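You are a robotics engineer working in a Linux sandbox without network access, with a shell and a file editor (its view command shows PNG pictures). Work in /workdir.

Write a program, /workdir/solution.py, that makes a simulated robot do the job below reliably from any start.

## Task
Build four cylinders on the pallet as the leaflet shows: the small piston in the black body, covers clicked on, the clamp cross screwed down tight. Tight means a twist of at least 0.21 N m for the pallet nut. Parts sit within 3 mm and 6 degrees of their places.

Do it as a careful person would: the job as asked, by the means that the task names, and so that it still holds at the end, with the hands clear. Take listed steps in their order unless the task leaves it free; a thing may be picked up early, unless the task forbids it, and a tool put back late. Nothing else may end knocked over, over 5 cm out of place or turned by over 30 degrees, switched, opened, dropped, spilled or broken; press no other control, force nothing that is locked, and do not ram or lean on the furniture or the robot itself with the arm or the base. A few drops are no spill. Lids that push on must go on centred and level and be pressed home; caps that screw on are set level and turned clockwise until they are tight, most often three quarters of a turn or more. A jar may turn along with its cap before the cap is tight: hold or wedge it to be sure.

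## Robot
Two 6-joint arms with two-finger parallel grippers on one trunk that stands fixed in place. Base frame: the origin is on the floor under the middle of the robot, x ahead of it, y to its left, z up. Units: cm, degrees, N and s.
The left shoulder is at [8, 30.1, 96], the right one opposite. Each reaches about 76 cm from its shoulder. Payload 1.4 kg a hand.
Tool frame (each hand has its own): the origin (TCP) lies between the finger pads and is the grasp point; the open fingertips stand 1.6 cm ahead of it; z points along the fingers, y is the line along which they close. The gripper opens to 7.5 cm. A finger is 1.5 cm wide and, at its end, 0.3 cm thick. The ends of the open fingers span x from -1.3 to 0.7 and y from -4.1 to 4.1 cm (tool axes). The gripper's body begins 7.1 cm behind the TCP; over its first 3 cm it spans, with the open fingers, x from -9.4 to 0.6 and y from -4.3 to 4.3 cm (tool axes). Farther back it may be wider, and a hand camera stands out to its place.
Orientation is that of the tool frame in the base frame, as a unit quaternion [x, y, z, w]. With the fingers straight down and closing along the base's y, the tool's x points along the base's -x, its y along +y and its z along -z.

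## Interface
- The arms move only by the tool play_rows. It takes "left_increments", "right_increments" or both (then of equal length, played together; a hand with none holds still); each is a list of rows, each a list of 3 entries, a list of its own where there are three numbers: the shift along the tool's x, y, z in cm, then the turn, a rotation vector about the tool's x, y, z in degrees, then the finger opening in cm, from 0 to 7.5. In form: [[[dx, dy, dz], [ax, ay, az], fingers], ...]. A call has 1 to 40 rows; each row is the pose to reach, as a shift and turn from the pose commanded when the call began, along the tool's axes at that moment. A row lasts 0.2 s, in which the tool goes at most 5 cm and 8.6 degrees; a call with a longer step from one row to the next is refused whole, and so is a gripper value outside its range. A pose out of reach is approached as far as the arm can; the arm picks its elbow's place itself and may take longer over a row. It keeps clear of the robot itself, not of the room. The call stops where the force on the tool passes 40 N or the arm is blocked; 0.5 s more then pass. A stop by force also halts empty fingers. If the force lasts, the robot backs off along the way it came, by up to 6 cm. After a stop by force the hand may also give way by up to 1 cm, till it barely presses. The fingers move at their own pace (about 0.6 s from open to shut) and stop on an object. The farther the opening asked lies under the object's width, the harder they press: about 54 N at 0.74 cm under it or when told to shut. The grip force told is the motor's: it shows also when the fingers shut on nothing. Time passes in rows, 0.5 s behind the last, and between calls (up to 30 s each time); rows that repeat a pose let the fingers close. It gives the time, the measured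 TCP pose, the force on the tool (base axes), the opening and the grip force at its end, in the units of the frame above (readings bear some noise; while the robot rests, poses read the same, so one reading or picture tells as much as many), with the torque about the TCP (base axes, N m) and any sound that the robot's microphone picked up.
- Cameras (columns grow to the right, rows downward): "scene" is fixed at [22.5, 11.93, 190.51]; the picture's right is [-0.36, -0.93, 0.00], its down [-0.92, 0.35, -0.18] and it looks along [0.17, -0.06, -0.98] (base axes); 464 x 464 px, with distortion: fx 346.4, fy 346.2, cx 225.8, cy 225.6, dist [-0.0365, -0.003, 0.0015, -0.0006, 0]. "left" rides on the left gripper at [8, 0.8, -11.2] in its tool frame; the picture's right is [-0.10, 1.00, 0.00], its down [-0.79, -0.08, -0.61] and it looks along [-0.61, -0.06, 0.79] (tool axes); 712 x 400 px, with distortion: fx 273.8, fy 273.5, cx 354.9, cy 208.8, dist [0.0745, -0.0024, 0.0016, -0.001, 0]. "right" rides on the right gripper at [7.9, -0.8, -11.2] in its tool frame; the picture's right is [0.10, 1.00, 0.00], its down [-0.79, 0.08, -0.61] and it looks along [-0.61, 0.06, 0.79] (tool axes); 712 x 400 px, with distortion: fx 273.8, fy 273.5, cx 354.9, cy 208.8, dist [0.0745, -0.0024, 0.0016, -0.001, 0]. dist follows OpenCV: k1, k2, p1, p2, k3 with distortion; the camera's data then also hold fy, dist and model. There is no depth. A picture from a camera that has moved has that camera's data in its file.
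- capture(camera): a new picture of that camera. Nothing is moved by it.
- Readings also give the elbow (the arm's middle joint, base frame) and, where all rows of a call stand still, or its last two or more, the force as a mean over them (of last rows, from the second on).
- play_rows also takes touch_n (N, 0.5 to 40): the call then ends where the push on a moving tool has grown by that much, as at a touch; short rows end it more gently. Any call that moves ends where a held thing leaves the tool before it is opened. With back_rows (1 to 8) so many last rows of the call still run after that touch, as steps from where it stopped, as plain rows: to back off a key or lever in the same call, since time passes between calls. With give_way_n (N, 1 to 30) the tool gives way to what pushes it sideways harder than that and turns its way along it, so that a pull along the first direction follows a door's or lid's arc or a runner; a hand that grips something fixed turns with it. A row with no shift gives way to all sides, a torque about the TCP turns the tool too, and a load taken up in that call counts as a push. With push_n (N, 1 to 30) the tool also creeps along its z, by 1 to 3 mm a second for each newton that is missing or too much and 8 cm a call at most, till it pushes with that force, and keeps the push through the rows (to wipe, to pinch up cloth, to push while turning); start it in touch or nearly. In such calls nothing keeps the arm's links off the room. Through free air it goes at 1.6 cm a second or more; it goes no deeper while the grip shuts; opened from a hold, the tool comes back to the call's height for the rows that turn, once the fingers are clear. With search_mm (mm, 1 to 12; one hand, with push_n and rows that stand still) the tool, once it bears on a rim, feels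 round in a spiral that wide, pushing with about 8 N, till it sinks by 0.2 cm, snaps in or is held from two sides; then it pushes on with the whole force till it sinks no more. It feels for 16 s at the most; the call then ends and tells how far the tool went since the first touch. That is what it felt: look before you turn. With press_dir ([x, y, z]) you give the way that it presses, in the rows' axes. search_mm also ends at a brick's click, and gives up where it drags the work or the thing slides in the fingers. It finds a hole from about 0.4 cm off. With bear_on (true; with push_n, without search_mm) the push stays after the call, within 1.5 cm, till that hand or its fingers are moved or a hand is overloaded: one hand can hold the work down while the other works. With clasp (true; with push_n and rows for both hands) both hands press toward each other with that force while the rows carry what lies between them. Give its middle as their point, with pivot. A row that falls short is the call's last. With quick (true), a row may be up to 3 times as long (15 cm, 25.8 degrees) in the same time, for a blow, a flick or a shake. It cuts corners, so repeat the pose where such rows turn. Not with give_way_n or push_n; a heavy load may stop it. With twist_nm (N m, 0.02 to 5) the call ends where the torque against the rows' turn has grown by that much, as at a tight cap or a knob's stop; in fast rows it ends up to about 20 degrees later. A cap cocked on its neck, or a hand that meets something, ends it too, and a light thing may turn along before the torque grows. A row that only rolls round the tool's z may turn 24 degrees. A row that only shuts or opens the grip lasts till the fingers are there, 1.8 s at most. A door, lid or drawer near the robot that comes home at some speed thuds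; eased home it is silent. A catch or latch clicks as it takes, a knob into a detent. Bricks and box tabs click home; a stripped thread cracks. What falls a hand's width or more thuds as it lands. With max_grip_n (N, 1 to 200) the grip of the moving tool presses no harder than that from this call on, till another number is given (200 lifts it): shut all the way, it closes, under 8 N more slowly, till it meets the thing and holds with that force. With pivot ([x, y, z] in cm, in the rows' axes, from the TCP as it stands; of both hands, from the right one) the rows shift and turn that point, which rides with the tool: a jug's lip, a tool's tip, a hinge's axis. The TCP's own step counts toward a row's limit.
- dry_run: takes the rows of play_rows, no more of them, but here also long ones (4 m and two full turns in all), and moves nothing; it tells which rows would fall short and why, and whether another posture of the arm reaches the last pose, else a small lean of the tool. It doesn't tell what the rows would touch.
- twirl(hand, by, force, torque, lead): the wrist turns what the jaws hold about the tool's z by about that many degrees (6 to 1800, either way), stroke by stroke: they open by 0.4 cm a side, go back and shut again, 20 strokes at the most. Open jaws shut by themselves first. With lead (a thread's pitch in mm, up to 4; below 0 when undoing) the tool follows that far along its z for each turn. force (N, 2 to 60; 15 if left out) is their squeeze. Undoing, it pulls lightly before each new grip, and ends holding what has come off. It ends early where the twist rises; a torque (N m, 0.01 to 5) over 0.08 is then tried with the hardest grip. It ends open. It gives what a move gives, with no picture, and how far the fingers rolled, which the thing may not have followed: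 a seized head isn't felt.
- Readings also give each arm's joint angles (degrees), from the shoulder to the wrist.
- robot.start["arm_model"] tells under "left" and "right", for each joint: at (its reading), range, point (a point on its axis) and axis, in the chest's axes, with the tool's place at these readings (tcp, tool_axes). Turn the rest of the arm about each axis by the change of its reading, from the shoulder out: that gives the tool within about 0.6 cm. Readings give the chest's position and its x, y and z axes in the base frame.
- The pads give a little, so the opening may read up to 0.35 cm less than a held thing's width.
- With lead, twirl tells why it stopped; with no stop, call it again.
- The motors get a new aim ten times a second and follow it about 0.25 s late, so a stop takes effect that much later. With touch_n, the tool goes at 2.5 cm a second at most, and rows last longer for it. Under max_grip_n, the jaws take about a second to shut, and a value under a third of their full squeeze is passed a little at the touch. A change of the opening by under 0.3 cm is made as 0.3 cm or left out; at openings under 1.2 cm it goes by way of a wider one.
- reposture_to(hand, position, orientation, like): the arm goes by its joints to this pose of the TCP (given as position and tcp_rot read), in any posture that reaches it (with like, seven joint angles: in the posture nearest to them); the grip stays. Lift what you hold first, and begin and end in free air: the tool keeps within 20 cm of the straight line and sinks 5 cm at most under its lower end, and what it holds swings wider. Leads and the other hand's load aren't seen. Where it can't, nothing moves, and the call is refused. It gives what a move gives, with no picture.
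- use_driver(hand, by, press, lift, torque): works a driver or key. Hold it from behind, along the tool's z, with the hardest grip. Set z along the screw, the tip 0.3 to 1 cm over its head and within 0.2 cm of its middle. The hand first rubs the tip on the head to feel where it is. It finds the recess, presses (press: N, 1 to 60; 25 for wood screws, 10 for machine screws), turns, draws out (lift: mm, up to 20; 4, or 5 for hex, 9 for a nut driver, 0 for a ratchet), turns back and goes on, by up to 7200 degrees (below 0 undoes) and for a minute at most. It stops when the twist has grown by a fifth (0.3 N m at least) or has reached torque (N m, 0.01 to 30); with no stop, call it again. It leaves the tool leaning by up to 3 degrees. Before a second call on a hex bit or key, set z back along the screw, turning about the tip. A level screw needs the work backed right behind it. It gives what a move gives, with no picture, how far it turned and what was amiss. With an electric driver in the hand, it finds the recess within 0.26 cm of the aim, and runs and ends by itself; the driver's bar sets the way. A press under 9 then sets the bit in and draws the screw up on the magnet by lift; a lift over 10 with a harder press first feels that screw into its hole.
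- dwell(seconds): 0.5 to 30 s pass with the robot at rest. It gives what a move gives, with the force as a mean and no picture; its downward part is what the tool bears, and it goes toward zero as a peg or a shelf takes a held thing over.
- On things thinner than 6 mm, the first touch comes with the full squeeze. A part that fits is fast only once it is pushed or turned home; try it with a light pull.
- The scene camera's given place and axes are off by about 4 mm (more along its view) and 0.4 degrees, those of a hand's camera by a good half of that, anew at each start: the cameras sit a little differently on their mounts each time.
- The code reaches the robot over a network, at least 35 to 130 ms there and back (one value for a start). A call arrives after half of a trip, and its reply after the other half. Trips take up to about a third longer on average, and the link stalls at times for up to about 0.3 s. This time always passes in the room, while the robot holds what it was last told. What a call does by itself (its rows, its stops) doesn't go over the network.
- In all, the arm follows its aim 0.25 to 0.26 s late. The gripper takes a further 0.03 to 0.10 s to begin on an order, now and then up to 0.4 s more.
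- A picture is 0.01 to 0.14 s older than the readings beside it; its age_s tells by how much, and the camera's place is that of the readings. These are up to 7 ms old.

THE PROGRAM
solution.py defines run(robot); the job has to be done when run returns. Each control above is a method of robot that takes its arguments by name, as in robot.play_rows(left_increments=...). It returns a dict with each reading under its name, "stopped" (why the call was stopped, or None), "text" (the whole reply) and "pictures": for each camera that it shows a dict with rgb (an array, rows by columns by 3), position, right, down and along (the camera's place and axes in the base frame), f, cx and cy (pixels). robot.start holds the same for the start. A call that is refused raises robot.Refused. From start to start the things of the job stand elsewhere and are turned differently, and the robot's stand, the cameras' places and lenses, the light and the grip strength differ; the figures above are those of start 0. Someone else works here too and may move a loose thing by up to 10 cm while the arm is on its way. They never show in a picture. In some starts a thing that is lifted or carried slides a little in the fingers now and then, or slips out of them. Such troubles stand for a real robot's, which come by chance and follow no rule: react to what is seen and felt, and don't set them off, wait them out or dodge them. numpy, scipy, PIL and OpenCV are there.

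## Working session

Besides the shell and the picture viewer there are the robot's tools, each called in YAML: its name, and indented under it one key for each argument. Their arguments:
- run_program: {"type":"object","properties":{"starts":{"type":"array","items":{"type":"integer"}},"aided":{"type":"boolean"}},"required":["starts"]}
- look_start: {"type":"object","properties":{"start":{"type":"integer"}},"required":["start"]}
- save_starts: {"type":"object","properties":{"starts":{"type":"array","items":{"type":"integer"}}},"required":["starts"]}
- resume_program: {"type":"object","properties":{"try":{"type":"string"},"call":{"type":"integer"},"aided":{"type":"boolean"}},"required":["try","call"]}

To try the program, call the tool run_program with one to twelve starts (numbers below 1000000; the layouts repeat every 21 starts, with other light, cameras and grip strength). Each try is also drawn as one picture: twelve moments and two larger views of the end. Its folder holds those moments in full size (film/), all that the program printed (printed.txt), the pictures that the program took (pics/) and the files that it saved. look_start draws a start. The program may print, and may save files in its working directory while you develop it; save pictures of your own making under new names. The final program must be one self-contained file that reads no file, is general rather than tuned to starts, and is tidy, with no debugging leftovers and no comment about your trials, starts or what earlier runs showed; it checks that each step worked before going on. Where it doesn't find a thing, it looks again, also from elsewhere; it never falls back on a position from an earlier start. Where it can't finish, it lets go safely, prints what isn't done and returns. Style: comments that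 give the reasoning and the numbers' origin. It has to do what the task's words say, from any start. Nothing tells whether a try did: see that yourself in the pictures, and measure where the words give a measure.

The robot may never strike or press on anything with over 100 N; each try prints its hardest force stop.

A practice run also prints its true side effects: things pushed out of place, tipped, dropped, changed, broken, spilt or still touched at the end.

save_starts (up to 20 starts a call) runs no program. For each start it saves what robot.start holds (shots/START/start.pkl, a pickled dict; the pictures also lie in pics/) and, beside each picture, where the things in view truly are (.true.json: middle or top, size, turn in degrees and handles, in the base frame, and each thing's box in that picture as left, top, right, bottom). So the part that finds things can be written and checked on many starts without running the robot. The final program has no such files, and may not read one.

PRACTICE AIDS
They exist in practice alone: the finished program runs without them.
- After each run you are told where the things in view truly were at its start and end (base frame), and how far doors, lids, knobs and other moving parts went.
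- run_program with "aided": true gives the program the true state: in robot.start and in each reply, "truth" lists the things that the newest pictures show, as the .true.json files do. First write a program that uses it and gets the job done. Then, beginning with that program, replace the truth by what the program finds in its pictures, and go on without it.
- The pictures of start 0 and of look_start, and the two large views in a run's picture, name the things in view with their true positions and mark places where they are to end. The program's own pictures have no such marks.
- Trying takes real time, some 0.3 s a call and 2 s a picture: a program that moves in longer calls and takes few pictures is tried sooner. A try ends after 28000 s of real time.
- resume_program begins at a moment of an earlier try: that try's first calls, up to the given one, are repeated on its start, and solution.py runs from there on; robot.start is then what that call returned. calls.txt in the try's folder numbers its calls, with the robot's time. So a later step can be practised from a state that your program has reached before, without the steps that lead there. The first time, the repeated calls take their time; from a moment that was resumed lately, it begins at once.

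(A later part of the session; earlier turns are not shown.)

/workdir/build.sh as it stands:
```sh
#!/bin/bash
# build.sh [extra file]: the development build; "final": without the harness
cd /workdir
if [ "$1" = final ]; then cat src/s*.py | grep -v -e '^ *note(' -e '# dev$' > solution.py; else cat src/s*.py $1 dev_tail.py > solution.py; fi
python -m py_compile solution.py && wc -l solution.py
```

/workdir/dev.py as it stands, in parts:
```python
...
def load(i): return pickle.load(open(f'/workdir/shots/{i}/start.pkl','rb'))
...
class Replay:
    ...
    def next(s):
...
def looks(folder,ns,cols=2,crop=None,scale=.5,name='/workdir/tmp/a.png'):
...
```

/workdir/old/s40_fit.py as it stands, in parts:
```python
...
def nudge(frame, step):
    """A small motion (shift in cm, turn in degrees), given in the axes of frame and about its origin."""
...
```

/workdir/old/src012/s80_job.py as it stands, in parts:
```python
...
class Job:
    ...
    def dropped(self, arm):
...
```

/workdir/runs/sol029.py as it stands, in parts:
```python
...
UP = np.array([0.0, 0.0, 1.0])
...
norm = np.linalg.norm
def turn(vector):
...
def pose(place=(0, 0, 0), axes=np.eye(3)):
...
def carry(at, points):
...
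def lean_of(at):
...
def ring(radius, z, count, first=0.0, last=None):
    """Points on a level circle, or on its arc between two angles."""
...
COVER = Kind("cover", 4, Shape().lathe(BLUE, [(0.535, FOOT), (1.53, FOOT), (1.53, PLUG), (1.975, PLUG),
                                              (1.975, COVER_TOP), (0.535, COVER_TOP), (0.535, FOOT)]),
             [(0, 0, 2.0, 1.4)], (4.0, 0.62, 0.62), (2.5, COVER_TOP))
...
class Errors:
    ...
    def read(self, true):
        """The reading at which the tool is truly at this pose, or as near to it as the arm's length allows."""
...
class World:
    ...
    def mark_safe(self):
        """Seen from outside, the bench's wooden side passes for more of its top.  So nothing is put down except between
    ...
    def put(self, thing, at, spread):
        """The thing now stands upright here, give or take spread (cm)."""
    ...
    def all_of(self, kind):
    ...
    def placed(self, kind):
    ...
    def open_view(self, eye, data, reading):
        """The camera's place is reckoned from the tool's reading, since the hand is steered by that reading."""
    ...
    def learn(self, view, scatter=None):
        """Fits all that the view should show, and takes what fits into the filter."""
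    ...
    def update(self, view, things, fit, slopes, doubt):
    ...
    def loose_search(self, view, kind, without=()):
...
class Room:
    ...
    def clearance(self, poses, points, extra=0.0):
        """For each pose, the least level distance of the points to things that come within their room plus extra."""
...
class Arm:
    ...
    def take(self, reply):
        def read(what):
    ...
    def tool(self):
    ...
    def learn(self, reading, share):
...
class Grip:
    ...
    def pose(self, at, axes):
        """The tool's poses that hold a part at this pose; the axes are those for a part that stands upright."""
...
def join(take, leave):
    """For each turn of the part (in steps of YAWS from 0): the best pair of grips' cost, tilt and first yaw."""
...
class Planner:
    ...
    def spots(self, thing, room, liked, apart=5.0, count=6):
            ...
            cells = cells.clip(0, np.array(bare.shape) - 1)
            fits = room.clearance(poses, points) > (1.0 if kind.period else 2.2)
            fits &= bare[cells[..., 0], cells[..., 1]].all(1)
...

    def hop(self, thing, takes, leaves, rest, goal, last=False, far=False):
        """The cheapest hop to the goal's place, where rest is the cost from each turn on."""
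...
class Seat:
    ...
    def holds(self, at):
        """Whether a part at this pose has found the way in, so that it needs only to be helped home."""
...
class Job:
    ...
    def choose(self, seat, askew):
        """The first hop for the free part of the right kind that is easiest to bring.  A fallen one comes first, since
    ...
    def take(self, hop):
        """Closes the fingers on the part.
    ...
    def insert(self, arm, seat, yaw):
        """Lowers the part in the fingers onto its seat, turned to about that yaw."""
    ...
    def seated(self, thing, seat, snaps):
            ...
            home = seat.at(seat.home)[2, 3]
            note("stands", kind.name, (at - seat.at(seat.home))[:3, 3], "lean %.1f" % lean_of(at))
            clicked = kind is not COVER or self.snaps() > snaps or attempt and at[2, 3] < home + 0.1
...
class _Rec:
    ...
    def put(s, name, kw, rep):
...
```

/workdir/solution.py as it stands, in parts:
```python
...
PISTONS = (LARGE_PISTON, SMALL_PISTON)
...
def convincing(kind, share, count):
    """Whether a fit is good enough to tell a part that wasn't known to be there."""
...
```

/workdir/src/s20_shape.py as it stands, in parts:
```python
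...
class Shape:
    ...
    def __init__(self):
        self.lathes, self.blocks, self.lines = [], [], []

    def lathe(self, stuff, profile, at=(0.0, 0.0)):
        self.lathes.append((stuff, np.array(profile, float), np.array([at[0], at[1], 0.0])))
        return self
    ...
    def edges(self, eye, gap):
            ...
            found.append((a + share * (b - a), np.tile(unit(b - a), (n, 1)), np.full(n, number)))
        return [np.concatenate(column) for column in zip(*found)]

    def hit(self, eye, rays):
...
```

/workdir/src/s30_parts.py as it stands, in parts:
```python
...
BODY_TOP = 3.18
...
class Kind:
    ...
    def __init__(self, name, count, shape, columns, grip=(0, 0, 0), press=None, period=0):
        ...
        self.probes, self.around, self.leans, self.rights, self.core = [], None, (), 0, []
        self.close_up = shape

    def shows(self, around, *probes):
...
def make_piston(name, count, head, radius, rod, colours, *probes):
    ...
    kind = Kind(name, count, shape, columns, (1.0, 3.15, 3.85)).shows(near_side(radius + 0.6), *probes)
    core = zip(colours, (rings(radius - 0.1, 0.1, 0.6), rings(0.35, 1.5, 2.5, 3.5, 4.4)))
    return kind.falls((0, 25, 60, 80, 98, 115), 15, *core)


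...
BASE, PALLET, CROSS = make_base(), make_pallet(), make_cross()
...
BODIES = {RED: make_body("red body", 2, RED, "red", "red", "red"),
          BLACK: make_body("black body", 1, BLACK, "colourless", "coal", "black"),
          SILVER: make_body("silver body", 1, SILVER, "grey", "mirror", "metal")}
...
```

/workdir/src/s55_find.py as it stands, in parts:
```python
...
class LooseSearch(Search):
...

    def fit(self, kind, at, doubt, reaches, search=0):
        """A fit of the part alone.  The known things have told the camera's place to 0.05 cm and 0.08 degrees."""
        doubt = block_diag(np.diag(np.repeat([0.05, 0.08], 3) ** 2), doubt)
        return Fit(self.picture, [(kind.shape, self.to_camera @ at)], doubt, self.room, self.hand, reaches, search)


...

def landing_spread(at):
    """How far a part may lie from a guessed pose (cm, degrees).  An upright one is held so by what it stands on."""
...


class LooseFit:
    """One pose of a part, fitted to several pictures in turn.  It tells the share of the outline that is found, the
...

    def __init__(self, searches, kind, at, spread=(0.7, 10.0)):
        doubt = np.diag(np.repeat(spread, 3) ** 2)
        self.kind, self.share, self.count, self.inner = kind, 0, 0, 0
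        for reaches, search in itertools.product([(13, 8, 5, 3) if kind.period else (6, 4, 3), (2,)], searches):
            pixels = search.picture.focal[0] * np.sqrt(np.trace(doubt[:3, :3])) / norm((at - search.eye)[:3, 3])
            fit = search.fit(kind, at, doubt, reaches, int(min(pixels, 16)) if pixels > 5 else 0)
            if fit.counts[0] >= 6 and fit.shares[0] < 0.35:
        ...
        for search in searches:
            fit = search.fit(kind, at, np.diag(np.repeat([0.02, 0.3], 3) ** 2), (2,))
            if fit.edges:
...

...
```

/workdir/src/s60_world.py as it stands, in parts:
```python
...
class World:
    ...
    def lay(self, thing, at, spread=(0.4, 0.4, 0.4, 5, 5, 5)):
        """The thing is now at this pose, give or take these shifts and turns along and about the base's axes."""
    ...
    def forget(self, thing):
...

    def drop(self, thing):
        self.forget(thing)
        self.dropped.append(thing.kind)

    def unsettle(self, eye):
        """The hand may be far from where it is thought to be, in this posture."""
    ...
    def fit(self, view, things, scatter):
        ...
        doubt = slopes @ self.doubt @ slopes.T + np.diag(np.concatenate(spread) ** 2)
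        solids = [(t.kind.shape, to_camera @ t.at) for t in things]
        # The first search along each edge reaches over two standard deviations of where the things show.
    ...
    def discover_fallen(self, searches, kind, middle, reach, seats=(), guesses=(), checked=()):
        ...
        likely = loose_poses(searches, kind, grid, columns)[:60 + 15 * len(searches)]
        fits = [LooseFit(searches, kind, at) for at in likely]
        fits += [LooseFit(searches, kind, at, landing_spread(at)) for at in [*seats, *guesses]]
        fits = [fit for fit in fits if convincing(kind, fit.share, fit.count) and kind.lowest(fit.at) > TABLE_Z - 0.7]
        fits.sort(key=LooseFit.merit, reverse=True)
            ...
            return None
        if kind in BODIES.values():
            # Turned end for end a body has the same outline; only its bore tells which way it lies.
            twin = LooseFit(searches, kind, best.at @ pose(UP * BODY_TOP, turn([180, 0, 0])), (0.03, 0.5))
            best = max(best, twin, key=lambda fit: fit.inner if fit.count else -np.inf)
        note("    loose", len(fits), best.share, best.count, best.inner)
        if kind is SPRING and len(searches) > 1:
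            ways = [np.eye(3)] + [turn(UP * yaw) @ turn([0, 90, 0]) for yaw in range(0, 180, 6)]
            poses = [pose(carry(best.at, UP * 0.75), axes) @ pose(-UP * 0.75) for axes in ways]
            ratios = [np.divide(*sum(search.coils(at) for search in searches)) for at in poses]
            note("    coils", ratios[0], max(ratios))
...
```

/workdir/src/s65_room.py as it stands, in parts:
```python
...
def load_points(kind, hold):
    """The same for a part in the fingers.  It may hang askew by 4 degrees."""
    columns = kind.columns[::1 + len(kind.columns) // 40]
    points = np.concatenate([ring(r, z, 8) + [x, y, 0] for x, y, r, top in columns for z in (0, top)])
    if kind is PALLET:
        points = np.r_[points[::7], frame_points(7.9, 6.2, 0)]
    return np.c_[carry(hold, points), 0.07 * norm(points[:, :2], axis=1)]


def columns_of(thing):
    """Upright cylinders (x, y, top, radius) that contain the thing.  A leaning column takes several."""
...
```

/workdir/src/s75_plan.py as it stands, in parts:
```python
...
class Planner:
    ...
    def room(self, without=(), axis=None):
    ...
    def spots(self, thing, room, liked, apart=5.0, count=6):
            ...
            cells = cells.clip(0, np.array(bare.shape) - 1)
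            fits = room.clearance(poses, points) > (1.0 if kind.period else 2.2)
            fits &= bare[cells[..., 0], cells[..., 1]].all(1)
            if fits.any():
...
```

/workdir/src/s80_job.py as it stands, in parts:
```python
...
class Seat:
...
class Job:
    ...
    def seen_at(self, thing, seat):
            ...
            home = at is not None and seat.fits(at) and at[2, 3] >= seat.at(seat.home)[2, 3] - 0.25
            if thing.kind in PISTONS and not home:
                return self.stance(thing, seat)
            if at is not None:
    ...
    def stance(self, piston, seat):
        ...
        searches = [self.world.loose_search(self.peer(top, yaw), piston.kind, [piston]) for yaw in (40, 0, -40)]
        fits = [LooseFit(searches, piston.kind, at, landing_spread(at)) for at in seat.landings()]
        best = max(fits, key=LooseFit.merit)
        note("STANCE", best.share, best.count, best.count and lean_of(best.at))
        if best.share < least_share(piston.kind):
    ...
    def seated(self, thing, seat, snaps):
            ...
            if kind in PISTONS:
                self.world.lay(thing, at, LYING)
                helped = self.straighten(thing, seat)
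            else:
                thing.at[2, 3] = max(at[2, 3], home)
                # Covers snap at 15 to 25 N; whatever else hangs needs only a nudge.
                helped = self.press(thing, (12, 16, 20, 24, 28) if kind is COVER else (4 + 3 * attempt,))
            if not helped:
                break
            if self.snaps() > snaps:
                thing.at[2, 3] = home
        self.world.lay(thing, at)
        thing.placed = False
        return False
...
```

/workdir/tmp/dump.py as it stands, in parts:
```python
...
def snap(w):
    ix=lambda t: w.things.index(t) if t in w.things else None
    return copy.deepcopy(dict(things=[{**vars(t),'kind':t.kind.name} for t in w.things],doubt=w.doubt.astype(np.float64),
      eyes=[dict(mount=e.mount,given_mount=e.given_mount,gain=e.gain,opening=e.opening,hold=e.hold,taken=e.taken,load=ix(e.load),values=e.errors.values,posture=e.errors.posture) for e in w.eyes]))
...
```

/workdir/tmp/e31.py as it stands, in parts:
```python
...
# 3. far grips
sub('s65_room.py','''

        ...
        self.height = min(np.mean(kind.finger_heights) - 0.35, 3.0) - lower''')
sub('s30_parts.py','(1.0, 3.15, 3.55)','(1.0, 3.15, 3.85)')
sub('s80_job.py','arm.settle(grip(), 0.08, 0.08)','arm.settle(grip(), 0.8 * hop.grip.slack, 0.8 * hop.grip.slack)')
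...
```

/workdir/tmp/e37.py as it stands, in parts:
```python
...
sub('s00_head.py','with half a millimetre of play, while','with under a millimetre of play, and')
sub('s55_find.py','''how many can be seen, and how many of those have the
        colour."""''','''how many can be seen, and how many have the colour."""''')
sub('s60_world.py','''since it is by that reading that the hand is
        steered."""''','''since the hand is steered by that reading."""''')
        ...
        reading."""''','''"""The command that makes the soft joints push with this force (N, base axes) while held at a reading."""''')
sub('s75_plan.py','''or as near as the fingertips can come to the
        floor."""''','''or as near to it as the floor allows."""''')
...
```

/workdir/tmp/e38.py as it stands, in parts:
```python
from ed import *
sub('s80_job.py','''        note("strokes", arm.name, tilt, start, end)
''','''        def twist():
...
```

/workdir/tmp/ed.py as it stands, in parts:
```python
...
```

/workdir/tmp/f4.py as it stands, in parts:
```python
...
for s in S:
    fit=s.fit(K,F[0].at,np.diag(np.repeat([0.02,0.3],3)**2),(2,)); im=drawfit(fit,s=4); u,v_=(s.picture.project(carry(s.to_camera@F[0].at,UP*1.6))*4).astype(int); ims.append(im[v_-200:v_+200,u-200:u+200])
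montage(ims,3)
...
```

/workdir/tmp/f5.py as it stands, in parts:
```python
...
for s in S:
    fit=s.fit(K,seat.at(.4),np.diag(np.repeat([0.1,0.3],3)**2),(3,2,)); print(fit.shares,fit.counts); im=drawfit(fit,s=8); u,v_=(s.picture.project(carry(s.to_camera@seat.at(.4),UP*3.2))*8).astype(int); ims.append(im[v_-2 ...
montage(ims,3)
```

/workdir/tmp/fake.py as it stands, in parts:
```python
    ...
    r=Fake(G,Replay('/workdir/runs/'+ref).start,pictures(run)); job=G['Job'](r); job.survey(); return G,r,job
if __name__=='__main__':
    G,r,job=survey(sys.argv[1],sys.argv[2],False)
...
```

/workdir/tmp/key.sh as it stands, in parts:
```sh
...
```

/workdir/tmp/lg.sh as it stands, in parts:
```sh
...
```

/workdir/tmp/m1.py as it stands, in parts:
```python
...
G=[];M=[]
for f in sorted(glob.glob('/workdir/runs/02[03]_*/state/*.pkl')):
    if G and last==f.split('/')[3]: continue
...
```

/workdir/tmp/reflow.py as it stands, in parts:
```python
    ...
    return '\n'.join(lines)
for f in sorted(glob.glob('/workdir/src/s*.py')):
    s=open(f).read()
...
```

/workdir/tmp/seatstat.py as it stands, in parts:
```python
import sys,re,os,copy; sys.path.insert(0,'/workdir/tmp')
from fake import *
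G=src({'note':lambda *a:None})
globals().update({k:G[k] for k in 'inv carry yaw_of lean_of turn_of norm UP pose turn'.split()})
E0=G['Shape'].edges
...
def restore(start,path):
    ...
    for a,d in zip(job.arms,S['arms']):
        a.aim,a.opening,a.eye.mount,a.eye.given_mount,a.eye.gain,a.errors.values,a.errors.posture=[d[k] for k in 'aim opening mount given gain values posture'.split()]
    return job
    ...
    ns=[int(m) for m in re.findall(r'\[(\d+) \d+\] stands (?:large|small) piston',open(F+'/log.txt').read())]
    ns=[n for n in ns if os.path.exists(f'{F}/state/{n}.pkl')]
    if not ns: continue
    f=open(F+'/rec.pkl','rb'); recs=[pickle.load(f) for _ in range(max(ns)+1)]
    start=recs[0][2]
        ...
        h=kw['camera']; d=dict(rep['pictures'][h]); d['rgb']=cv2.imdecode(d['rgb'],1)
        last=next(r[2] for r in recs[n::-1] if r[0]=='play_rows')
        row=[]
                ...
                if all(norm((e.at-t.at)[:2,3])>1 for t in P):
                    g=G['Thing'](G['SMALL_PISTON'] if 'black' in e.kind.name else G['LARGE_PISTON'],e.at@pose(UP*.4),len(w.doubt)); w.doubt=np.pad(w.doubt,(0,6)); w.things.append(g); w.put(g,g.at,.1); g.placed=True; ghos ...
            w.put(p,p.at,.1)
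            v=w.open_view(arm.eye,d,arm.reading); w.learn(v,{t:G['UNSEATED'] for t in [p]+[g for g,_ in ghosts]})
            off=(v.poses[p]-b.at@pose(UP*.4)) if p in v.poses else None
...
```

```bash
cd /workdir; cat > tmp/ss3.py <<'E'
import re,glob,numpy as np
np.set_printoptions(suppress=True,precision=2,linewidth=200)
S=[];T={}
for f in glob.glob('/workdir/runs/02[0-9]_*/log.txt'):
    L=open(f).read().split('\n')
    for i,l in enumerate(L):
        m=re.match(r'\[(\d+) \d+\] spring ([\d.]+) ([\d.]+)',l)
        if m: S.append((float(m[2]),float(m[3]),f.split('/')[-2],int(m[1])))
        m=re.match(r'\[(\d+) \d+\] stands (.*?) \[(.*?)\] lean ([\d.]+)',l)
        if m: T.setdefault(m[2],[]).append([float(x) for x in m[3].split()]+[float(m[4])])
S.sort(); print(len(S),np.percentile([s[0] for s in S],[0,1,3,10,50])); print([(round(a,2),round(b),c,d) for a,b,c,d in S[:14]])
for k,v in T.items():
    v=np.array(v); print(k,len(v),'xy',np.percentile(np.hypot(v[:,0],v[:,1]),[50,95,99,100]),'z',np.percentile(v[:,2],[0,1,50,90,99,100]),'lean',np.percentile(v[:,3],[95,100]))
E
python tmp/ss3.py; grep -h -c FAILURE runs/02[0-9]_*/log.txt | sort | uniq -c; grep -h FAILURE runs/02[0-9]_*/log.txt | sed -E 's/^\[[0-9 ]+\] //' | sort | uniq -c | sort -rn
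```

```text
162 [0.24 0.54 0.58 0.65 0.81]
[(0.24, 7, '022_start60', 365), (0.54, 17, '027_start88', 346), (0.55, 7, '027_start131', 453), (0.55, 18, '023_start72', 393), (0.57, 16, '020_start49', 316), (0.59, 14, '027_start91', 362), (0.59, 15, '020_start55', 346), (0.61, 12, '023_start69', 383), (0.62, 16, '022_start60', 417), (0.62, 14, '023_start71', 362), (0.62, 18, '027_start91', 388), (0.63, 16, '020_start55', 371), (0.64, 17, '020_start56', 369), (0.64, 20, '023_start71', 341)]
pallet 47 xy [0.04 0.08 0.1  0.1 ] z [-0.05 -0.05 -0.01  0.01  0.03  0.03] lean [0.2 0.3]
red body 94 xy [0.05 0.1  0.14 0.14] z [-0.04 -0.02  0.04  0.07  0.08  0.08] lean [1.13 1.3 ]
black body 48 xy [0.04 0.09 0.13 0.15] z [-0.1  -0.09  0.02  0.04  0.26  0.44] lean [0.86 2.  ]
silver body 47 xy [0.07 0.11 0.12 0.13] z [-0.36 -0.35 -0.21  0.06  0.09  0.1 ] lean [1.27 1.6 ]
large piston 144 xy [0.06 0.24 0.36 0.91] z [-0.43 -0.35  0.02  0.08  0.48  1.21] lean [ 0.78 27.7 ]
small piston 45 xy [0.06 0.15 0.16 0.17] z [-0.1  -0.09 -0.01  0.03  0.17  0.2 ] lean [ 0.68 14.8 ]
spring 161 xy [0.   0.15 0.22 0.28] z [0. 0. 0. 0. 0. 0.] lean [0. 0.]
cover 323 xy [0.05 0.1  0.13 0.15] z [-0.1  -0.06  0.12  0.21  0.26  0.28] lean [1.2 1.8]
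clamp cross 39 xy [0.04 0.08 0.08 0.08] z [0.02 0.02 0.05 0.07 0.09 0.09] lean [0.2 0.2]
nut 38 xy [0.04 0.07 0.08 0.08] z [-0.02 -0.02  0.02  0.04  0.08  0.08] lean [1.01 1.1 ]
     40 0
      8 1
      3 2
      3 3
      2 4
      4 FAILURE the large piston left the fingers
      3 FAILURE the spring left the fingers
      3 FAILURE the small piston left the fingers
      3 FAILURE the clamp cross left the fingers
      2 FAILURE the pallet left the fingers
      2 FAILURE the nut left the fingers
      2 FAILURE the cover left the fingers
      2 FAILURE no spring is within reach
      2 FAILURE no large piston is within reach
      1 FAILURE the pallet doesn't go in
      1 FAILURE the large piston doesn't go in
      1 FAILURE the hand met something over the silver body
      1 FAILURE the black body left the fingers
      1 FAILURE something is under the large piston
      1 FAILURE no small piston is within reach
      1 FAILURE no small piston is to be seen
      1 FAILURE no nut is within reach
```

```bash
cd /workdir; cp -r src old/src_ctx14; cat > tmp/e1.py <<'E'
from ed import *
span('s65_room.py','    columns = kind.columns[::1 + len','    return np.c_[carry(hold, points)','''    if kind is PALLET:
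        # At 1.3 cm from each other, the points let no rod pass between them unnoticed.
        points = np.array([(x, y, 0) for x in np.linspace(-7.9, 7.9, 13) for y in np.linspace(-6.2, 6.2, 11)])
    else:
        points = np.concatenate([ring(r, z, 8) + [x, y, 0] for x, y, r, top in kind.columns for z in (0, top)])
''')
sub('s20_shape.py','''        self.lathes, self.blocks, self.lines = [], [], []
''','''        self.lathes, self.blocks, self.lines = [], [], []
        # Up to this height its edges lie in the dark, and aren't looked for.
        self.dark = -np.inf
''')
sub('s20_shape.py','''        return [np.concatenate(column) for column in zip(*found)]
''','''        points, along, number = [np.concatenate(column) for column in zip(*found)]
        lit = points[:, 2] > self.dark
        return points[lit], along[lit], number[lit]
''')
sub('s30_parts.py','''        self.close_up = shape
''','''        # Its looks in the fingers, and in its seat.
        self.close_up = self.sunk = shape
''')
sub('s30_parts.py','''    core = zip(colours,''','''    # The bore is too dark to show the head and the lower half of the rod.
    kind.sunk = copy.copy(shape)
    kind.sunk.dark = 2.2
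    core = zip(colours,''')
sub('s55_find.py','''    def fit(self, kind, at, doubt, reaches, search=0):''','''    def fit(self, shape, at, doubt, reaches, search=0):''')
sub('s55_find.py','''[(kind.shape, self.to_camera @ at)], doubt, self.room''','''[(shape, self.to_camera @ at)], doubt, self.room''')
span('s55_find.py','def landing_spread(at):','class LooseFit:','''def lying_ways(at, middle, step):
    """The poses of a round part on its side, every so many degrees, that leave the middle of its axis where it is."""
    return [pose(carry(at, UP * middle), turn(UP * yaw) @ turn([0, 90, 0])) @ pose(-UP * middle)
            for yaw in range(0, 180, step)]


def landed(searches, kind, at):
    """The fit of a part that has fallen into its seat at about this pose.  An upright one is held so by what it stands
    on, and the head of a piston that leans a little is held by the bore."""
    spread = (0.15, 1.5) if lean_of(at) < 3 else (0.1, 8.0) if lean_of(at) < 30 else (0.3, 8.0)
    return LooseFit(searches, kind, at, spread, kind.sunk)


''')
sub('s55_find.py','''    def __init__(self, searches, kind, at, spread=(0.7, 10.0)):
        doubt = np.diag(np.repeat(spread, 3) ** 2)
''','''    def __init__(self, searches, kind, at, spread=(0.7, 10.0), shape=None):
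        doubt, shape = np.diag(np.repeat(spread, 3) ** 2), shape or kind.shape
''')
sub('s55_find.py','fit = search.fit(kind, at, doubt, reaches,','fit = search.fit(shape, at, doubt, reaches,')
sub('s55_find.py','fit = search.fit(kind, at, np.diag(','fit = search.fit(shape, at, np.diag(')
sub('s60_world.py','''        solids = [(t.kind.shape, to_camera @ t.at) for t in things]''','''        solids = [(t.kind.sunk if t.placed else t.kind.shape, to_camera @ t.at) for t in things]''')
sub('s60_world.py','''        fits = [LooseFit(searches, kind, at) for at in likely]
        fits += [LooseFit(searches, kind, at, landing_spread(at)) for at in [*seats, *guesses]]
''','''        if kind in BODIES.values():
            # A body is nearly as long as it is wide, so its colours don't tell which way it lies.
            likely += [way for at in guesses for way in lying_ways(at, BODY_TOP / 2, 20)]
        fits = [LooseFit(searches, kind, at) for at in likely] + [landed(searches, kind, at) for at in seats]
        fits += [LooseFit(searches, kind, at, (0.3, 8.0)) for at in guesses]
''')
sub('s60_world.py','''            ways = [np.eye(3)] + [turn(UP * yaw) @ turn([0, 90, 0]) for yaw in range(0, 180, 6)]
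            poses = [pose(carry(best.at, UP * 0.75), axes) @ pose(-UP * 0.75) for axes in ways]
''','''            poses = [pose(carry(best.at, UP * 0.75) - UP * 0.75)] + lying_ways(best.at, 0.75, 6)
''')
sub('s80_job.py','''        fits = [LooseFit(searches, piston.kind, at, landing_spread(at)) for at in seat.landings()]
        best = max(fits, key=LooseFit.merit)
''','''        best = max((landed(searches, piston.kind, at) for at in seat.landings()), key=LooseFit.merit)
''')
E
cd tmp && python e1.py && cd .. && ./build.sh && sed -i 's/F=\[LooseFit(S,K,a,G\[.landing_spread.\](a)) for a in seat.landings()\]/F=[G["landed"](S,K,a) for a in seat.landings()]/; s/s.fit(K,/s.fit(K.sunk,/' tmp/f5.py && python tmp/f5.py | tail -16 | cut -c1-200 | sed 's/np.float64//g'
```

```text
2897 solution.py
344 {'base plate': (0.81), 'pallet': (0.89), 'red body': (0.85), 'black body': (0.81), 'small piston': (0.71), 'cover': (0.81), 'silver body
357 {'base plate': (0.88), 'pallet': (0.78), 'red body': (0.81), 'black body': (0.86), 'small piston': (0.68), 'cover': (0.87), 'silver body
360 {'base plate': (0.9), 'pallet': (0.8), 'red body': (0.82), 'black body': (0.87), 'small piston': (0.59), 'cover': (0.87), 'silver body':
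{'base plate': ((0.96), 112), 'pallet': ((0.81), 291), 'red body': ((0.76), 35), 'black body': ((0.83), 50), 'small piston': ((0.68), 28), 'cover': (n
370 {'base plate': (0.98), 'pallet': (0.72), 'red body': (0.88), 'black body': (0.73), 'small piston': (0.62), 'silver body': (0.86), 'large
372 {'base plate': (0.94), 'pallet': (0.82), 'red body': (0.79), 'black body': (0.79), 'small piston': (0.52), 'cover': (0.75), 'silver body
374 {'base plate': (0.96), 'clamp cross': (0.92), 'pallet': (0.89), 'red body': (0.88), 'black body': (0.82), 'small piston': (0.65), 'cover
home 0.723849372384937 47.8
0.72 48 0 [53.51  5.49 77.79] [ 0.01 -0.    1.  ]
0.71 50 0 [53.48  5.43 77.85] [0.01 0.03 1.  ]
0.68 48 0 [53.44  5.45 77.87] [0.02 0.01 1.  ]
0.66 50 0 [53.46  5.43 77.85] [0.02 0.02 1.  ]
0.51 50 0 [53.53  5.44 78.22] [0.05 0.09 0.99]
[0.8] [15.]
[0.69] [15.6]
[0.6] [17.8]
```

```bash
cd /workdir; cat > tmp/palplan.py <<'E'
import sys,re,os,copy,time; sys.path.insert(0,'/workdir/tmp')
from fake import *
def make(gap):
    ns={'note':lambda *a:None}
    for f in sorted(glob.glob('/workdir/src/s*.py')):
        s=open(f).read().replace('> (1.0 if kind.period else 2.2)','> (%s if kind.period else 2.2)'%gap)
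        exec(compile(s,f,'exec'),ns)
    return ns
def restore(G,start,path):
    KN={k.name:k for k in G['KINDS']}
    r=Fake(G,start,[]); job=G['Job'](r); w=job.world
    S=pickle.load(open(path,'rb')); w.doubt,w.bare=S['doubt'],S['bare']
    for d in S['things']:
        t=G['Thing'](KN[d['kind']],d['at'],d['slot']); vars(t).update({**d,'kind':t.kind}); w.things.append(t)
    w.mark_safe(); w.safe=S.get('safe',w.safe)
    for a,d in zip(job.arms,S['arms']):
        a.aim,a.opening,a.eye.mount,a.eye.given_mount,a.eye.gain,a.errors.values,a.errors.posture=[d[k] for k in 'aim opening mount given gain values posture'.split()]
    return job
if __name__=='__main__':
  Gs={g:make(g) for g in (1.0,1.5,2.2)}
  for run in sys.argv[1:]:
    F='/workdir/runs/'+run
    n=min(int(os.path.basename(p)[:-4]) for p in glob.glob(F+'/state/*.pkl'))
    start=Replay(F).start; row=[]
    for g,G in Gs.items():
        job=restore(G,start,f'{F}/state/{n}.pkl'); w=job.world
        if w.placed(G['PALLET']): break
        t=time.process_time()
        try: hop=job.choose(G['Seat'](G['PALLET'],w.all_of(G['BASE'])[0],(0,0),1.0,2.51),0); row.append('%5.1f %s'%(hop.cost,'direct ' if hop.last else '%2.0f,%2.0f  '%tuple(hop.goal[:2,3])))
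        except Exception as e: row.append(str(e)[:13])
    else: print('%2d'%(int(run.split('start')[1])%21),run[:14].ljust(14),' | '.join(row),'%.1f'%(time.process_time()-t),flush=True)
E
R=$(ls runs | grep -E '^0(20|22|23|27|29)_'); A=$(echo "$R" | awk 'NR%2==0'); B=$(echo "$R" | awk 'NR%2==1'); (python tmp/palplan.py $A &  python tmp/palplan.py $B; wait) 2>&1 | sort -n | grep -v 'direct.*direct.*direct'
```

```text
 1 022_start64      7.8 59,29   |   7.8 59,23   |   7.8 58,22   0.9
 1 027_start85      7.8 59,25   |   7.8 59,24   |   7.8 56,22   0.8
 1 029_start2101    7.8 59,29   |   7.8 59,23   |   7.8 60,27   0.6
 4 022_start67      7.6 57,43   |   7.6 57,43   |   7.7 61,32   1.1
 4 027_start88      7.5 55,43   |   7.5 55,43   |   7.7 58,36   1.2
 4 029_start2104    7.5 55,43   |   7.6 57,43   |   7.8 61,32   1.0
 6 020_start48      8.1 43,45   |   8.1 43,45   |   8.1 45,47   0.6
 6 023_start69      8.1 45,44   |   8.1 45,45   |   8.2 48,44   0.6
 6 027_start90      8.1 43,45   |   8.1 43,45   |   8.1 48,44   0.6
```

```bash
cd /workdir; cat > tmp/e2.py <<'E'
from ed import *
sub('s75_plan.py','''            fits = room.clearance(poses, points) > (1.0 if kind.period else 2.2)
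''','''            # That leaves room for the open fingers, and for the centimetre by which a long move may miss.
            fits = room.clearance(poses, points) > 2.2
''')
sub('s80_job.py','''                self.world.lay(thing, at, LYING)
                helped = self.straighten(thing, seat)
            else:
                thing.at[2, 3] = max(at[2, 3], home)
                # Covers snap at 15 to 25 N; whatever else hangs needs only a nudge.
                helped = self.press(thing, (12, 16, 20, 24, 28) if kind is COVER else (4 + 3 * attempt,))
            if not helped:
                break
            if self.snaps() > snaps:
''','''                self.world.lay(thing, at, LYING)
                if self.straighten(thing, seat):
                    continue
                # It may not stand as it seemed to.  No other one must come before it has been looked for anew.
                self.world.drop(thing)
                return False
            thing.at[2, 3] = max(at[2, 3], home)
            # Covers snap at 15 to 25 N; whatever else hangs needs only a nudge.
            if not self.press(thing, (12, 16, 20, 24, 28) if kind is COVER else (4 + 3 * attempt,)):
                break
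            if self.snaps() > snaps:
''')
sub('s60_world.py','''    def drop(self, thing):
        self.forget(thing)
        self.dropped.append(thing.kind)
''','''    def drop(self, thing):
        if thing in self.things:
            self.forget(thing)
            self.dropped.append(thing.kind)
''')
E
cd tmp && python e2.py && cd .. && ./build.sh && sed -i 's/s.fit(K,F/s.fit(K.shape,F/; s/,LooseFit(S,K,at,G\[.landing_spread.\](at))\]/]/; s/+\[LooseFit(S,K,at,G\[.landing_spread.\](at))\]//' tmp/f4.py && cat >> tmp/f4.py <<'E'
G['note']=print
a=w.discover_fallen(S,K,spot[:2],5,(),[at]); print('result',carry(a,UP*1.6),a[:3,2])
E
python tmp/f4.py | tail -2; cat tmp/ex_pist.py; cat tmp/ex_drop.py
```

```text
2901 solution.py
    loose 3 0.8898305084745763 141.6 34.5
result [46.67 36.35 75.93] [ 0.75  0.66 -0.01]
def after(job):
    w = job.world
    for a in job.arms:
        a.aim, a.opening = a.reading, a.width
    job.parked = {job.arms[0]}
    kind = _KN[KIND]
    thing = min(w.all_of(kind), key=lambda t: norm(t.at[:2, 3] - FROM))
    body = min([t for t in w.things if t.kind in BODIES.values()], key=lambda t: norm(t.at[:2, 3] - TO))
    seat = Seat(kind, body, (0, 0), BORE_FLOOR, 2.8, slack=0.8)
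    w.put(thing, seat.at(seat.home), 0.1); thing.placed = True
    for _ in range(3):
        ok = job.seated(thing, seat, job.snaps())
        note("SEATED", ok)
        break
    print("seated", ok)
    job.retire()
import random as _random
_travel = Arm.travel
_RND = []; _SEEN = {}
DROP_P = globals().get('DROP_P', {})
def _t(self, goal, room, opening=None):
    load = self.eye.load
    if not _RND: _RND.append(_random.Random(str(self.robot.start['left_position']) + str(self.robot.start['pictures']['left']['f']) + globals().get('SALT', '')))
    r = _RND[0]
    if load and _SEEN.get(load.kind.name, 0) < 1 and r.random() < DROP_P.get(load.kind.name.split()[-1], 0):
        _SEEN[load.kind.name] = 1
        rows = self.route(goal, room, opening)
        if load.kind is PALLET: rows = [self.straining(at, UP * PALLET_WEIGHT) for at in rows]
        k = int(np.clip(r.uniform(0.35, 1.0) * len(rows), 2, len(rows) - 2)); tilt = 0 if load.kind.period else r.choice([0, 0, 30, 45])
        note('FORCED DROP', load.kind.name, k, len(rows), tilt)
        self.play(rows[:k])
        rest = rows[k:k + 3]
        if tilt:
            sign = -1 if 180 - lean_of(rows[k - 1]) > 30 else 1
            at = moved(rows[k - 1], UP * 1.5); at = at @ pose(axes=turn([0, -sign * tilt, 0]))
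            self.play(line(self.aim, at, 2.0)); rest = [self.aim] * 2
        self.eye.load = None
        self.play(rest, load.kind.width + 1.5); self.play([moved(self.aim, UP * (7 if load.kind is PALLET else 1.5))])
        self.eye.load = load; self.grip(0)
    return _travel(self, goal, room, opening)
Arm.travel = _t
```

```bash
cd /workdir; ls -d runs/025* runs/026*; grep -n -B1 -A3 "^RESUME" runs/sol025.py runs/sol026.py | cut -c1-200; for r in runs/025* runs/026*; do grep -E "STANCE|stands|SEATED|taken" $r/log.txt | cut -c1-120; done; grep -l STANCE runs/02*/log.txt
```

```text
runs/025_start74
runs/026_start73
runs/sol025.py-2667-    job.retire()
runs/sol025.py:2668:RESUME='/workdir/runs/023_start74/state/230.pkl'; KIND='small piston'; FROM=(43.19,-34.73); TO=(54.24,-6.63)
runs/sol025.py-2669-def after(job):
runs/sol025.py-2670-    w = job.world
runs/sol025.py-2671-    for a in job.arms:
--
runs/sol026.py-2667-    job.retire()
runs/sol026.py:2668:RESUME='/workdir/runs/023_start73/state/223.pkl'; KIND='large piston'; FROM=(49.55,-42.77); TO=(54.18,-6.62)
runs/sol026.py-2669-def after(job):
runs/sol026.py-2670-    w = job.world
runs/sol026.py-2671-    for a in job.arms:
[14 311] STANCE 0.8152173913043478 92.0 14.779508080471285
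[14 311] stands small piston [0.06 0.08 0.2 ] lean 14.8
[29 327] taken small piston width 0.86 off [ 0.29 -0.01  0.94]
[37 338] stands small piston [ 0.01 -0.02 -0.07] lean 0.1
[37 338] SEATED True
[17 314] STANCE 0.5124087591240876 137.0 27.667217582643556
[17 314] stands large piston [ 0.29 -0.01  0.49] lean 27.7
[29 326] taken large piston width 0.86 off [-0.01 -0.08  0.79]
[37 336] stands large piston [-0.01  0.03 -0.03] lean 0.3
[37 336] SEATED True
runs/025_start74/log.txt
runs/026_start73/log.txt
runs/027_start131/log.txt
runs/027_start81/log.txt
runs/027_start82/log.txt
```

```bash
cd /workdir; cat > tmp/st2.py <<'E'
import sys,re,os; sys.path.insert(0,'/workdir/tmp')
from palplan import *
G=src({'note':lambda *a:None})
globals().update({k:G[k] for k in 'inv carry yaw_of lean_of turn_of norm UP pose turn'.split()})
for run,state,to in (('025_start74','023_start74/state/230',(54.24,-6.63)),('026_start73','023_start73/state/223',(54.18,-6.62)),('027_start131',0,0),('027_start81',0,0),('027_start82',0,0)):
    F='/workdir/runs/'+run; log=open(F+'/log.txt').read(); n=int(re.search(r'\[(\d+) \d+\] STANCE',log)[1])
    state=state or f'{run}/state/{n}'
    if not os.path.exists(f'/workdir/runs/{state}.pkl'):
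        state=f"{run}/state/{min(k for k in (int(os.path.basename(p)[:-4]) for p in glob.glob(F+'/state/*.pkl')) if k>=n)}"
    f=open(F+'/rec.pkl','rb'); recs=[pickle.load(f) for _ in range(n+1)]
    start=Replay('/workdir/runs/'+state.split('/')[0]).start
    job=restore(G,start,f'/workdir/runs/{state}.pkl'); w=job.world
    caps=[k for k in range(n+1) if recs[k][0]=='capture' and (k==n or recs[k+1][0]!='capture')][-4:]
    B=[t for t in w.things if t.kind in G['BODIES'].values()]; S=[]
    for i,k in enumerate(caps):
        h=recs[k][1]['camera']; d=dict(recs[k][2]['pictures'][h]); d['rgb']=cv2.imdecode(d['rgb'],1)
        last=next(r[2] for r in recs[k::-1] if r[0] in('play_rows','dwell')); arm=job.arms[h=='right']; arm.take(last); arm.eye.opening=arm.width
        if i==0:
            b=min(B,key=lambda t:norm(t.at[:2,3]-(to or arm.tool()[:2,3]))); K=G['SMALL_PISTON'] if 'black' in b.kind.name else G['LARGE_PISTON']
            seat=G['Seat'](K,b,(0,0),.4,2.8); P=[t for t in w.all_of(K) if norm((t.at-b.at)[:2,3])<1.5] or [t for t in w.all_of(K) if not t.placed]; p=P[0]; w.put(p,seat.at(.4),.1); p.placed=True
        v=w.open_view(arm.eye,d,arm.reading); w.learn(v,{p:G['UNSEATED']} if i==0 else None)
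        if i: S.append(w.loose_search(v,K,[p]))
        else: print(run,b.kind.name,'first %.2f/%d'%(v.shares[p],v.counts[p]),p in v.poses and ((v.poses[p]-seat.at(.4))[:3,3],round(lean_of(v.poses[p]),1)))
    fits=sorted([f for f in (G['landed'](S,K,a) for a in seat.landings()) if f.count],key=G['LooseFit'].merit,reverse=True)
    for f in fits[:3]: print('   %.2f %d'%(f.share,f.count),(f.at-seat.at(.4))[:3,3],'lean %.1f'%lean_of(f.at),'top',carry(f.at,UP*4.6)-seat.at(5)[:3,3],seat.holds(f.at))
E
python tmp/st2.py
```

```text
025_start74 black body first 0.49/35 (array([ 0.01, -0.06, -0.12]), np.float64(0.4))
   0.85 78 [0.07 0.07 0.21] lean 14.9 top [-0.92 -0.58  0.06] True
   0.84 77 [0.05 0.1  0.21] lean 14.9 top [-0.92 -0.59  0.06] True
   0.81 81 [0.03 0.02 0.16] lean 13.7 top [-0.89 -0.57  0.03] True
026_start73 red body first 0.09/23 False
   0.89 82 [0.15 0.03 0.44] lean 26.0 top [-1.77 -0.56 -0.02] True
   0.87 78 [0.12 0.05 0.29] lean 24.4 top [-1.67 -0.58 -0.12] True
   0.85 80 [0.17 0.08 0.38] lean 25.7 top [-1.72 -0.58 -0.08] True
027_start131 red body first 0.75/31 (array([ 0.  , -0.01, -0.26]), np.float64(0.3))
   0.77 70 [-0.01  0.01 -0.01] lean 0.5 top [ 0.   -0.03 -0.01] True
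   0.76 70 [ 0.06 -0.01  0.08] lean 1.8 top [-0.08 -0.04  0.08] True
   0.76 69 [-0.05 -0.06  0.04] lean 0.4 top [-0.03 -0.02  0.04] True
027_start81 red body first 0.80/33 (array([-0.05, -0.01, -0.43]), np.float64(0.6))
   0.66 71 [-0.02  0.01 -0.  ] lean 0.2 top [-0.03  0.02 -0.  ] True
   0.55 46 [-0.29 -0.39  1.86] lean 45.4 top [2.06 1.88 0.49] False
   0.49 68 [-0.12 -0.1   0.11] lean 7.4 top [0.38 0.23 0.07] True
027_start82 red body first 0.08/30 False
   0.37 97 [0.8  0.41 2.31] lean 53.4 top [-2.75 -0.61  0.45] False
```

```bash
cd /workdir; tmp/key.sh 027_start82 255 300 'HOP|FAIL|FALL|DROP|STANCE|stands|loose' 130; sed -i "s/('027_start82',0,0)/('027_start82',0,(0,0))/" tmp/st2.py
```

```text
[268 263] hold share .90/123 surprise 1.4 loose [.01 .01 .06 .8 .14 -0.] used [.02 -0. .04 .24 .01 -0.]
[271 268] hold share .92/123 surprise .6 loose [.01 -.01 .04 .28 .05 0.] used [.01 -.02 .03 .03 -.02 -0.]
[275 270] hold share .75/123 surprise .5 loose [.01 -.01 .03 .21 -.06 0.] used [.01 -.01 .03 .03 -.07 -0.]
[297 294] STANCE .7800687285223366 58.2 2.707458721558258
[297 294] stands large piston [0. 0. 0.] lean .0
[297 294] HOP large piston [64.87 -21.41] right cost .2 tilt 30 yaw 10 Grip lean 0 to 0 [48.47 8.37 76.2] True
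```

```bash
cd /workdir; tmp/lg.sh 027_start82 276 297 190 | grep -v drift | tail -22; grep -c . /dev/null; python - <<'E'
import sys; sys.path.insert(0,'/workdir')
from dev import *
import os
ns=[n for n in range(280,298) if os.path.exists('/workdir/runs/027_start82/look/%04d.jpg'%n)]
print(ns); looks('/workdir/runs/027_start82',ns[-6:],3,(250,700,480,930),0.9)
E
```

```text
[277 273] m4 [-.02 -.06 -.14]
[278 274] r 3 rows [48.58 15.04 83.2] lag [-.09 .14 .15] F [.8 .9 .4] T [-.03 .03 0.] w .87 
[278 274] down to 2.1999999999999997 [.14 .07 .44]
[278 274] wiggle .4395842209504508
[279 278] r 16 rows [48.09 14.56 82.2] lag [-.47 -.35 -.46] F [-2.2 -2.6 -.2] T [.06 -.05 .01] w .87 
[280 280] r 6 rows [48.45 15.12 82.84] lag [.05 .05 .51] F [1.2 2.6 -.3] T [0. .02 .04] w .87 
[280 280] down to 2.1999999999999997 [.01 .16 .08]
[281 281] r 6 rows [48.41 15.14 81.52] lag [.09 .05 .02] F [.8 .1 0.] T [-.01 .05 .02] w .87 
[281 281] down to .4 [-.03 .17 .57]
[282 282] r 1 rows [48.54 15.15 81.66] lag [-.04 .03 -.12] F [-2.4 -2.3 -.2] T [0. .04 -.02] w 1.98 
[283 284] r 5 rows [48.63 15.41 85.74] lag [-.03 -.03 .05] F [-2.8 -4.1 -.8] T [.03 -.01 .01] w 1.98 
[285 284] look shift [.07 -.03 .09] [.01 -.06 -0.] basepl:.96/81 largep:.42/31 smallp:.61/36 largep:.60/27 blackb:.87/52 pallet:.85/222 silver:.92/44 redbod:.85/40
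[286 287] r 8 rows [47.15 10.59 87.13] lag [.21 -.13 .36] F [4.3 4. .2] T [.03 .08 0.] w 7.45 
[288 287] look shift [-.02 -0. -.06] [-.02 .07 -.06] basepl:.98/78 largep:.77/18 smallp:.50/38 largep:.58/23 cover:.96/50 blackb:.81/52 pallet:.89/213 redbod:.95/53 silver:.88/33 redbod:.78/
[289 290] r 8 rows [45.2 11.64 87.11] lag [-.04 .08 .38] F [.8 .9 .1] T [.01 .02 .01] w 7.45 
[292 291] r 2 rows [45.19 11.64 87.1] lag [-.03 .08 .39] F [1.1 1.6 .4] T [.01 -.01 .01] w 7.45 
[294 291] look shift [.09 -.05 -0.] [.04 -.01 -.06] basepl:.92/95 largep:.81/18 smallp:.62/29 largep:.58/11 cover:.98/47 blackb:.85/47 pallet:.79/300 redbod:.92/57 silver:.85/32 redbod:.85/3
[295 294] r 7 rows [44.25 13.44 87.63] lag [-.22 .06 -.16] F [-.6 -2.1 .1] T [.02 .02 .03] w 7.45 
[297 294] look shift [.03 -.07 -.01] [.02 .14 -.08] basepl:.96/133 nut:.82/45 largep:.63/20 smallp:.68/25 spring:.97/4 largep:.68/18 blackb:.84/43 pallet:.82/316 redbod:.92/51 silver:.96/38 
[297 294] STANCE .7800687285223366 58.2 2.707458721558258
[297 294] stands large piston [0. 0. 0.] lean .0
[297 294] HOP large piston [64.87 -21.41] right cost .2 tilt 30 yaw 10 Grip lean 0 to 0 [48.47 8.37 76.2] True
0
[285, 288, 294, 297]
```

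View /workdir/tmp/a.png

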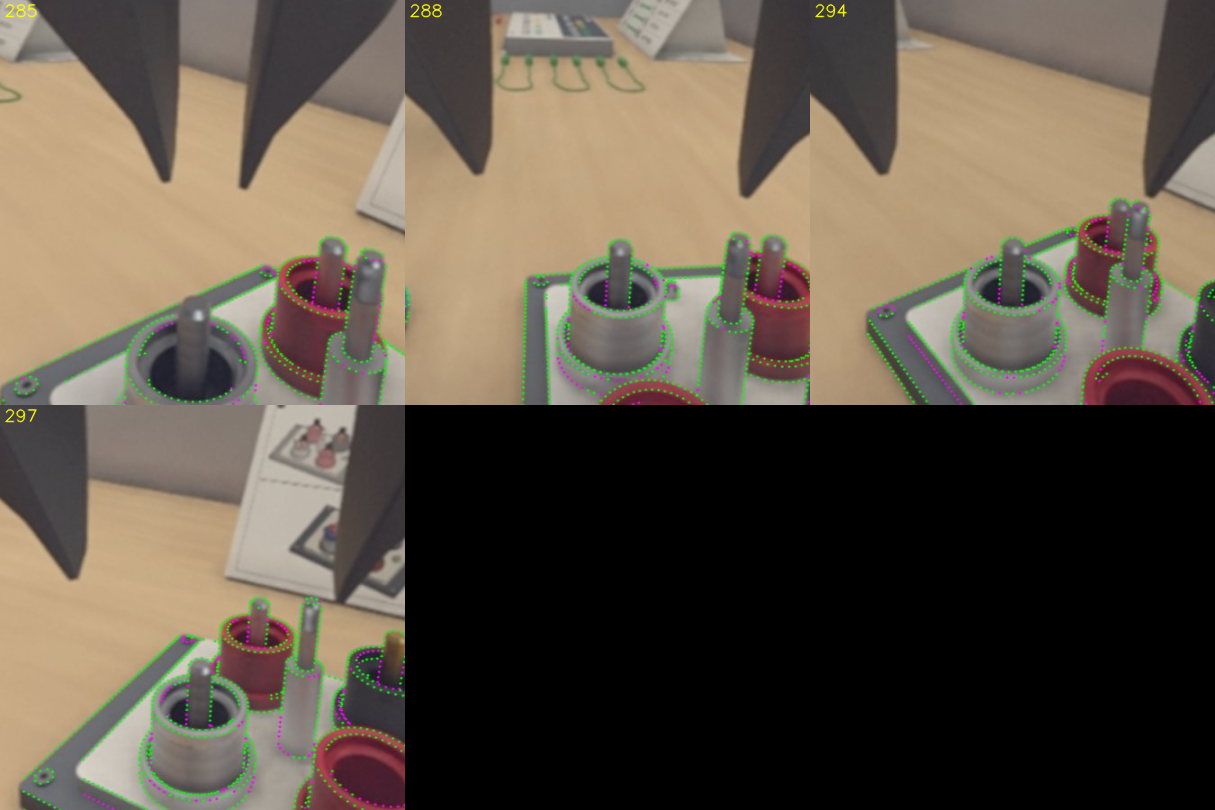

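```bash
cd /workdir; cat > tmp/e3.py <<'E'
from ed import *
sub('s80_job.py','''            if thing.kind in PISTONS and not home:
''','''            if thing.kind in PISTONS and not (home and convincing(thing.kind, view.shares[thing], view.counts[thing])):
''')
E
cd tmp && python e3.py && cd .. && ./build.sh && cp solution.py runs/sol030.py
```

```text
2901 solution.py
```

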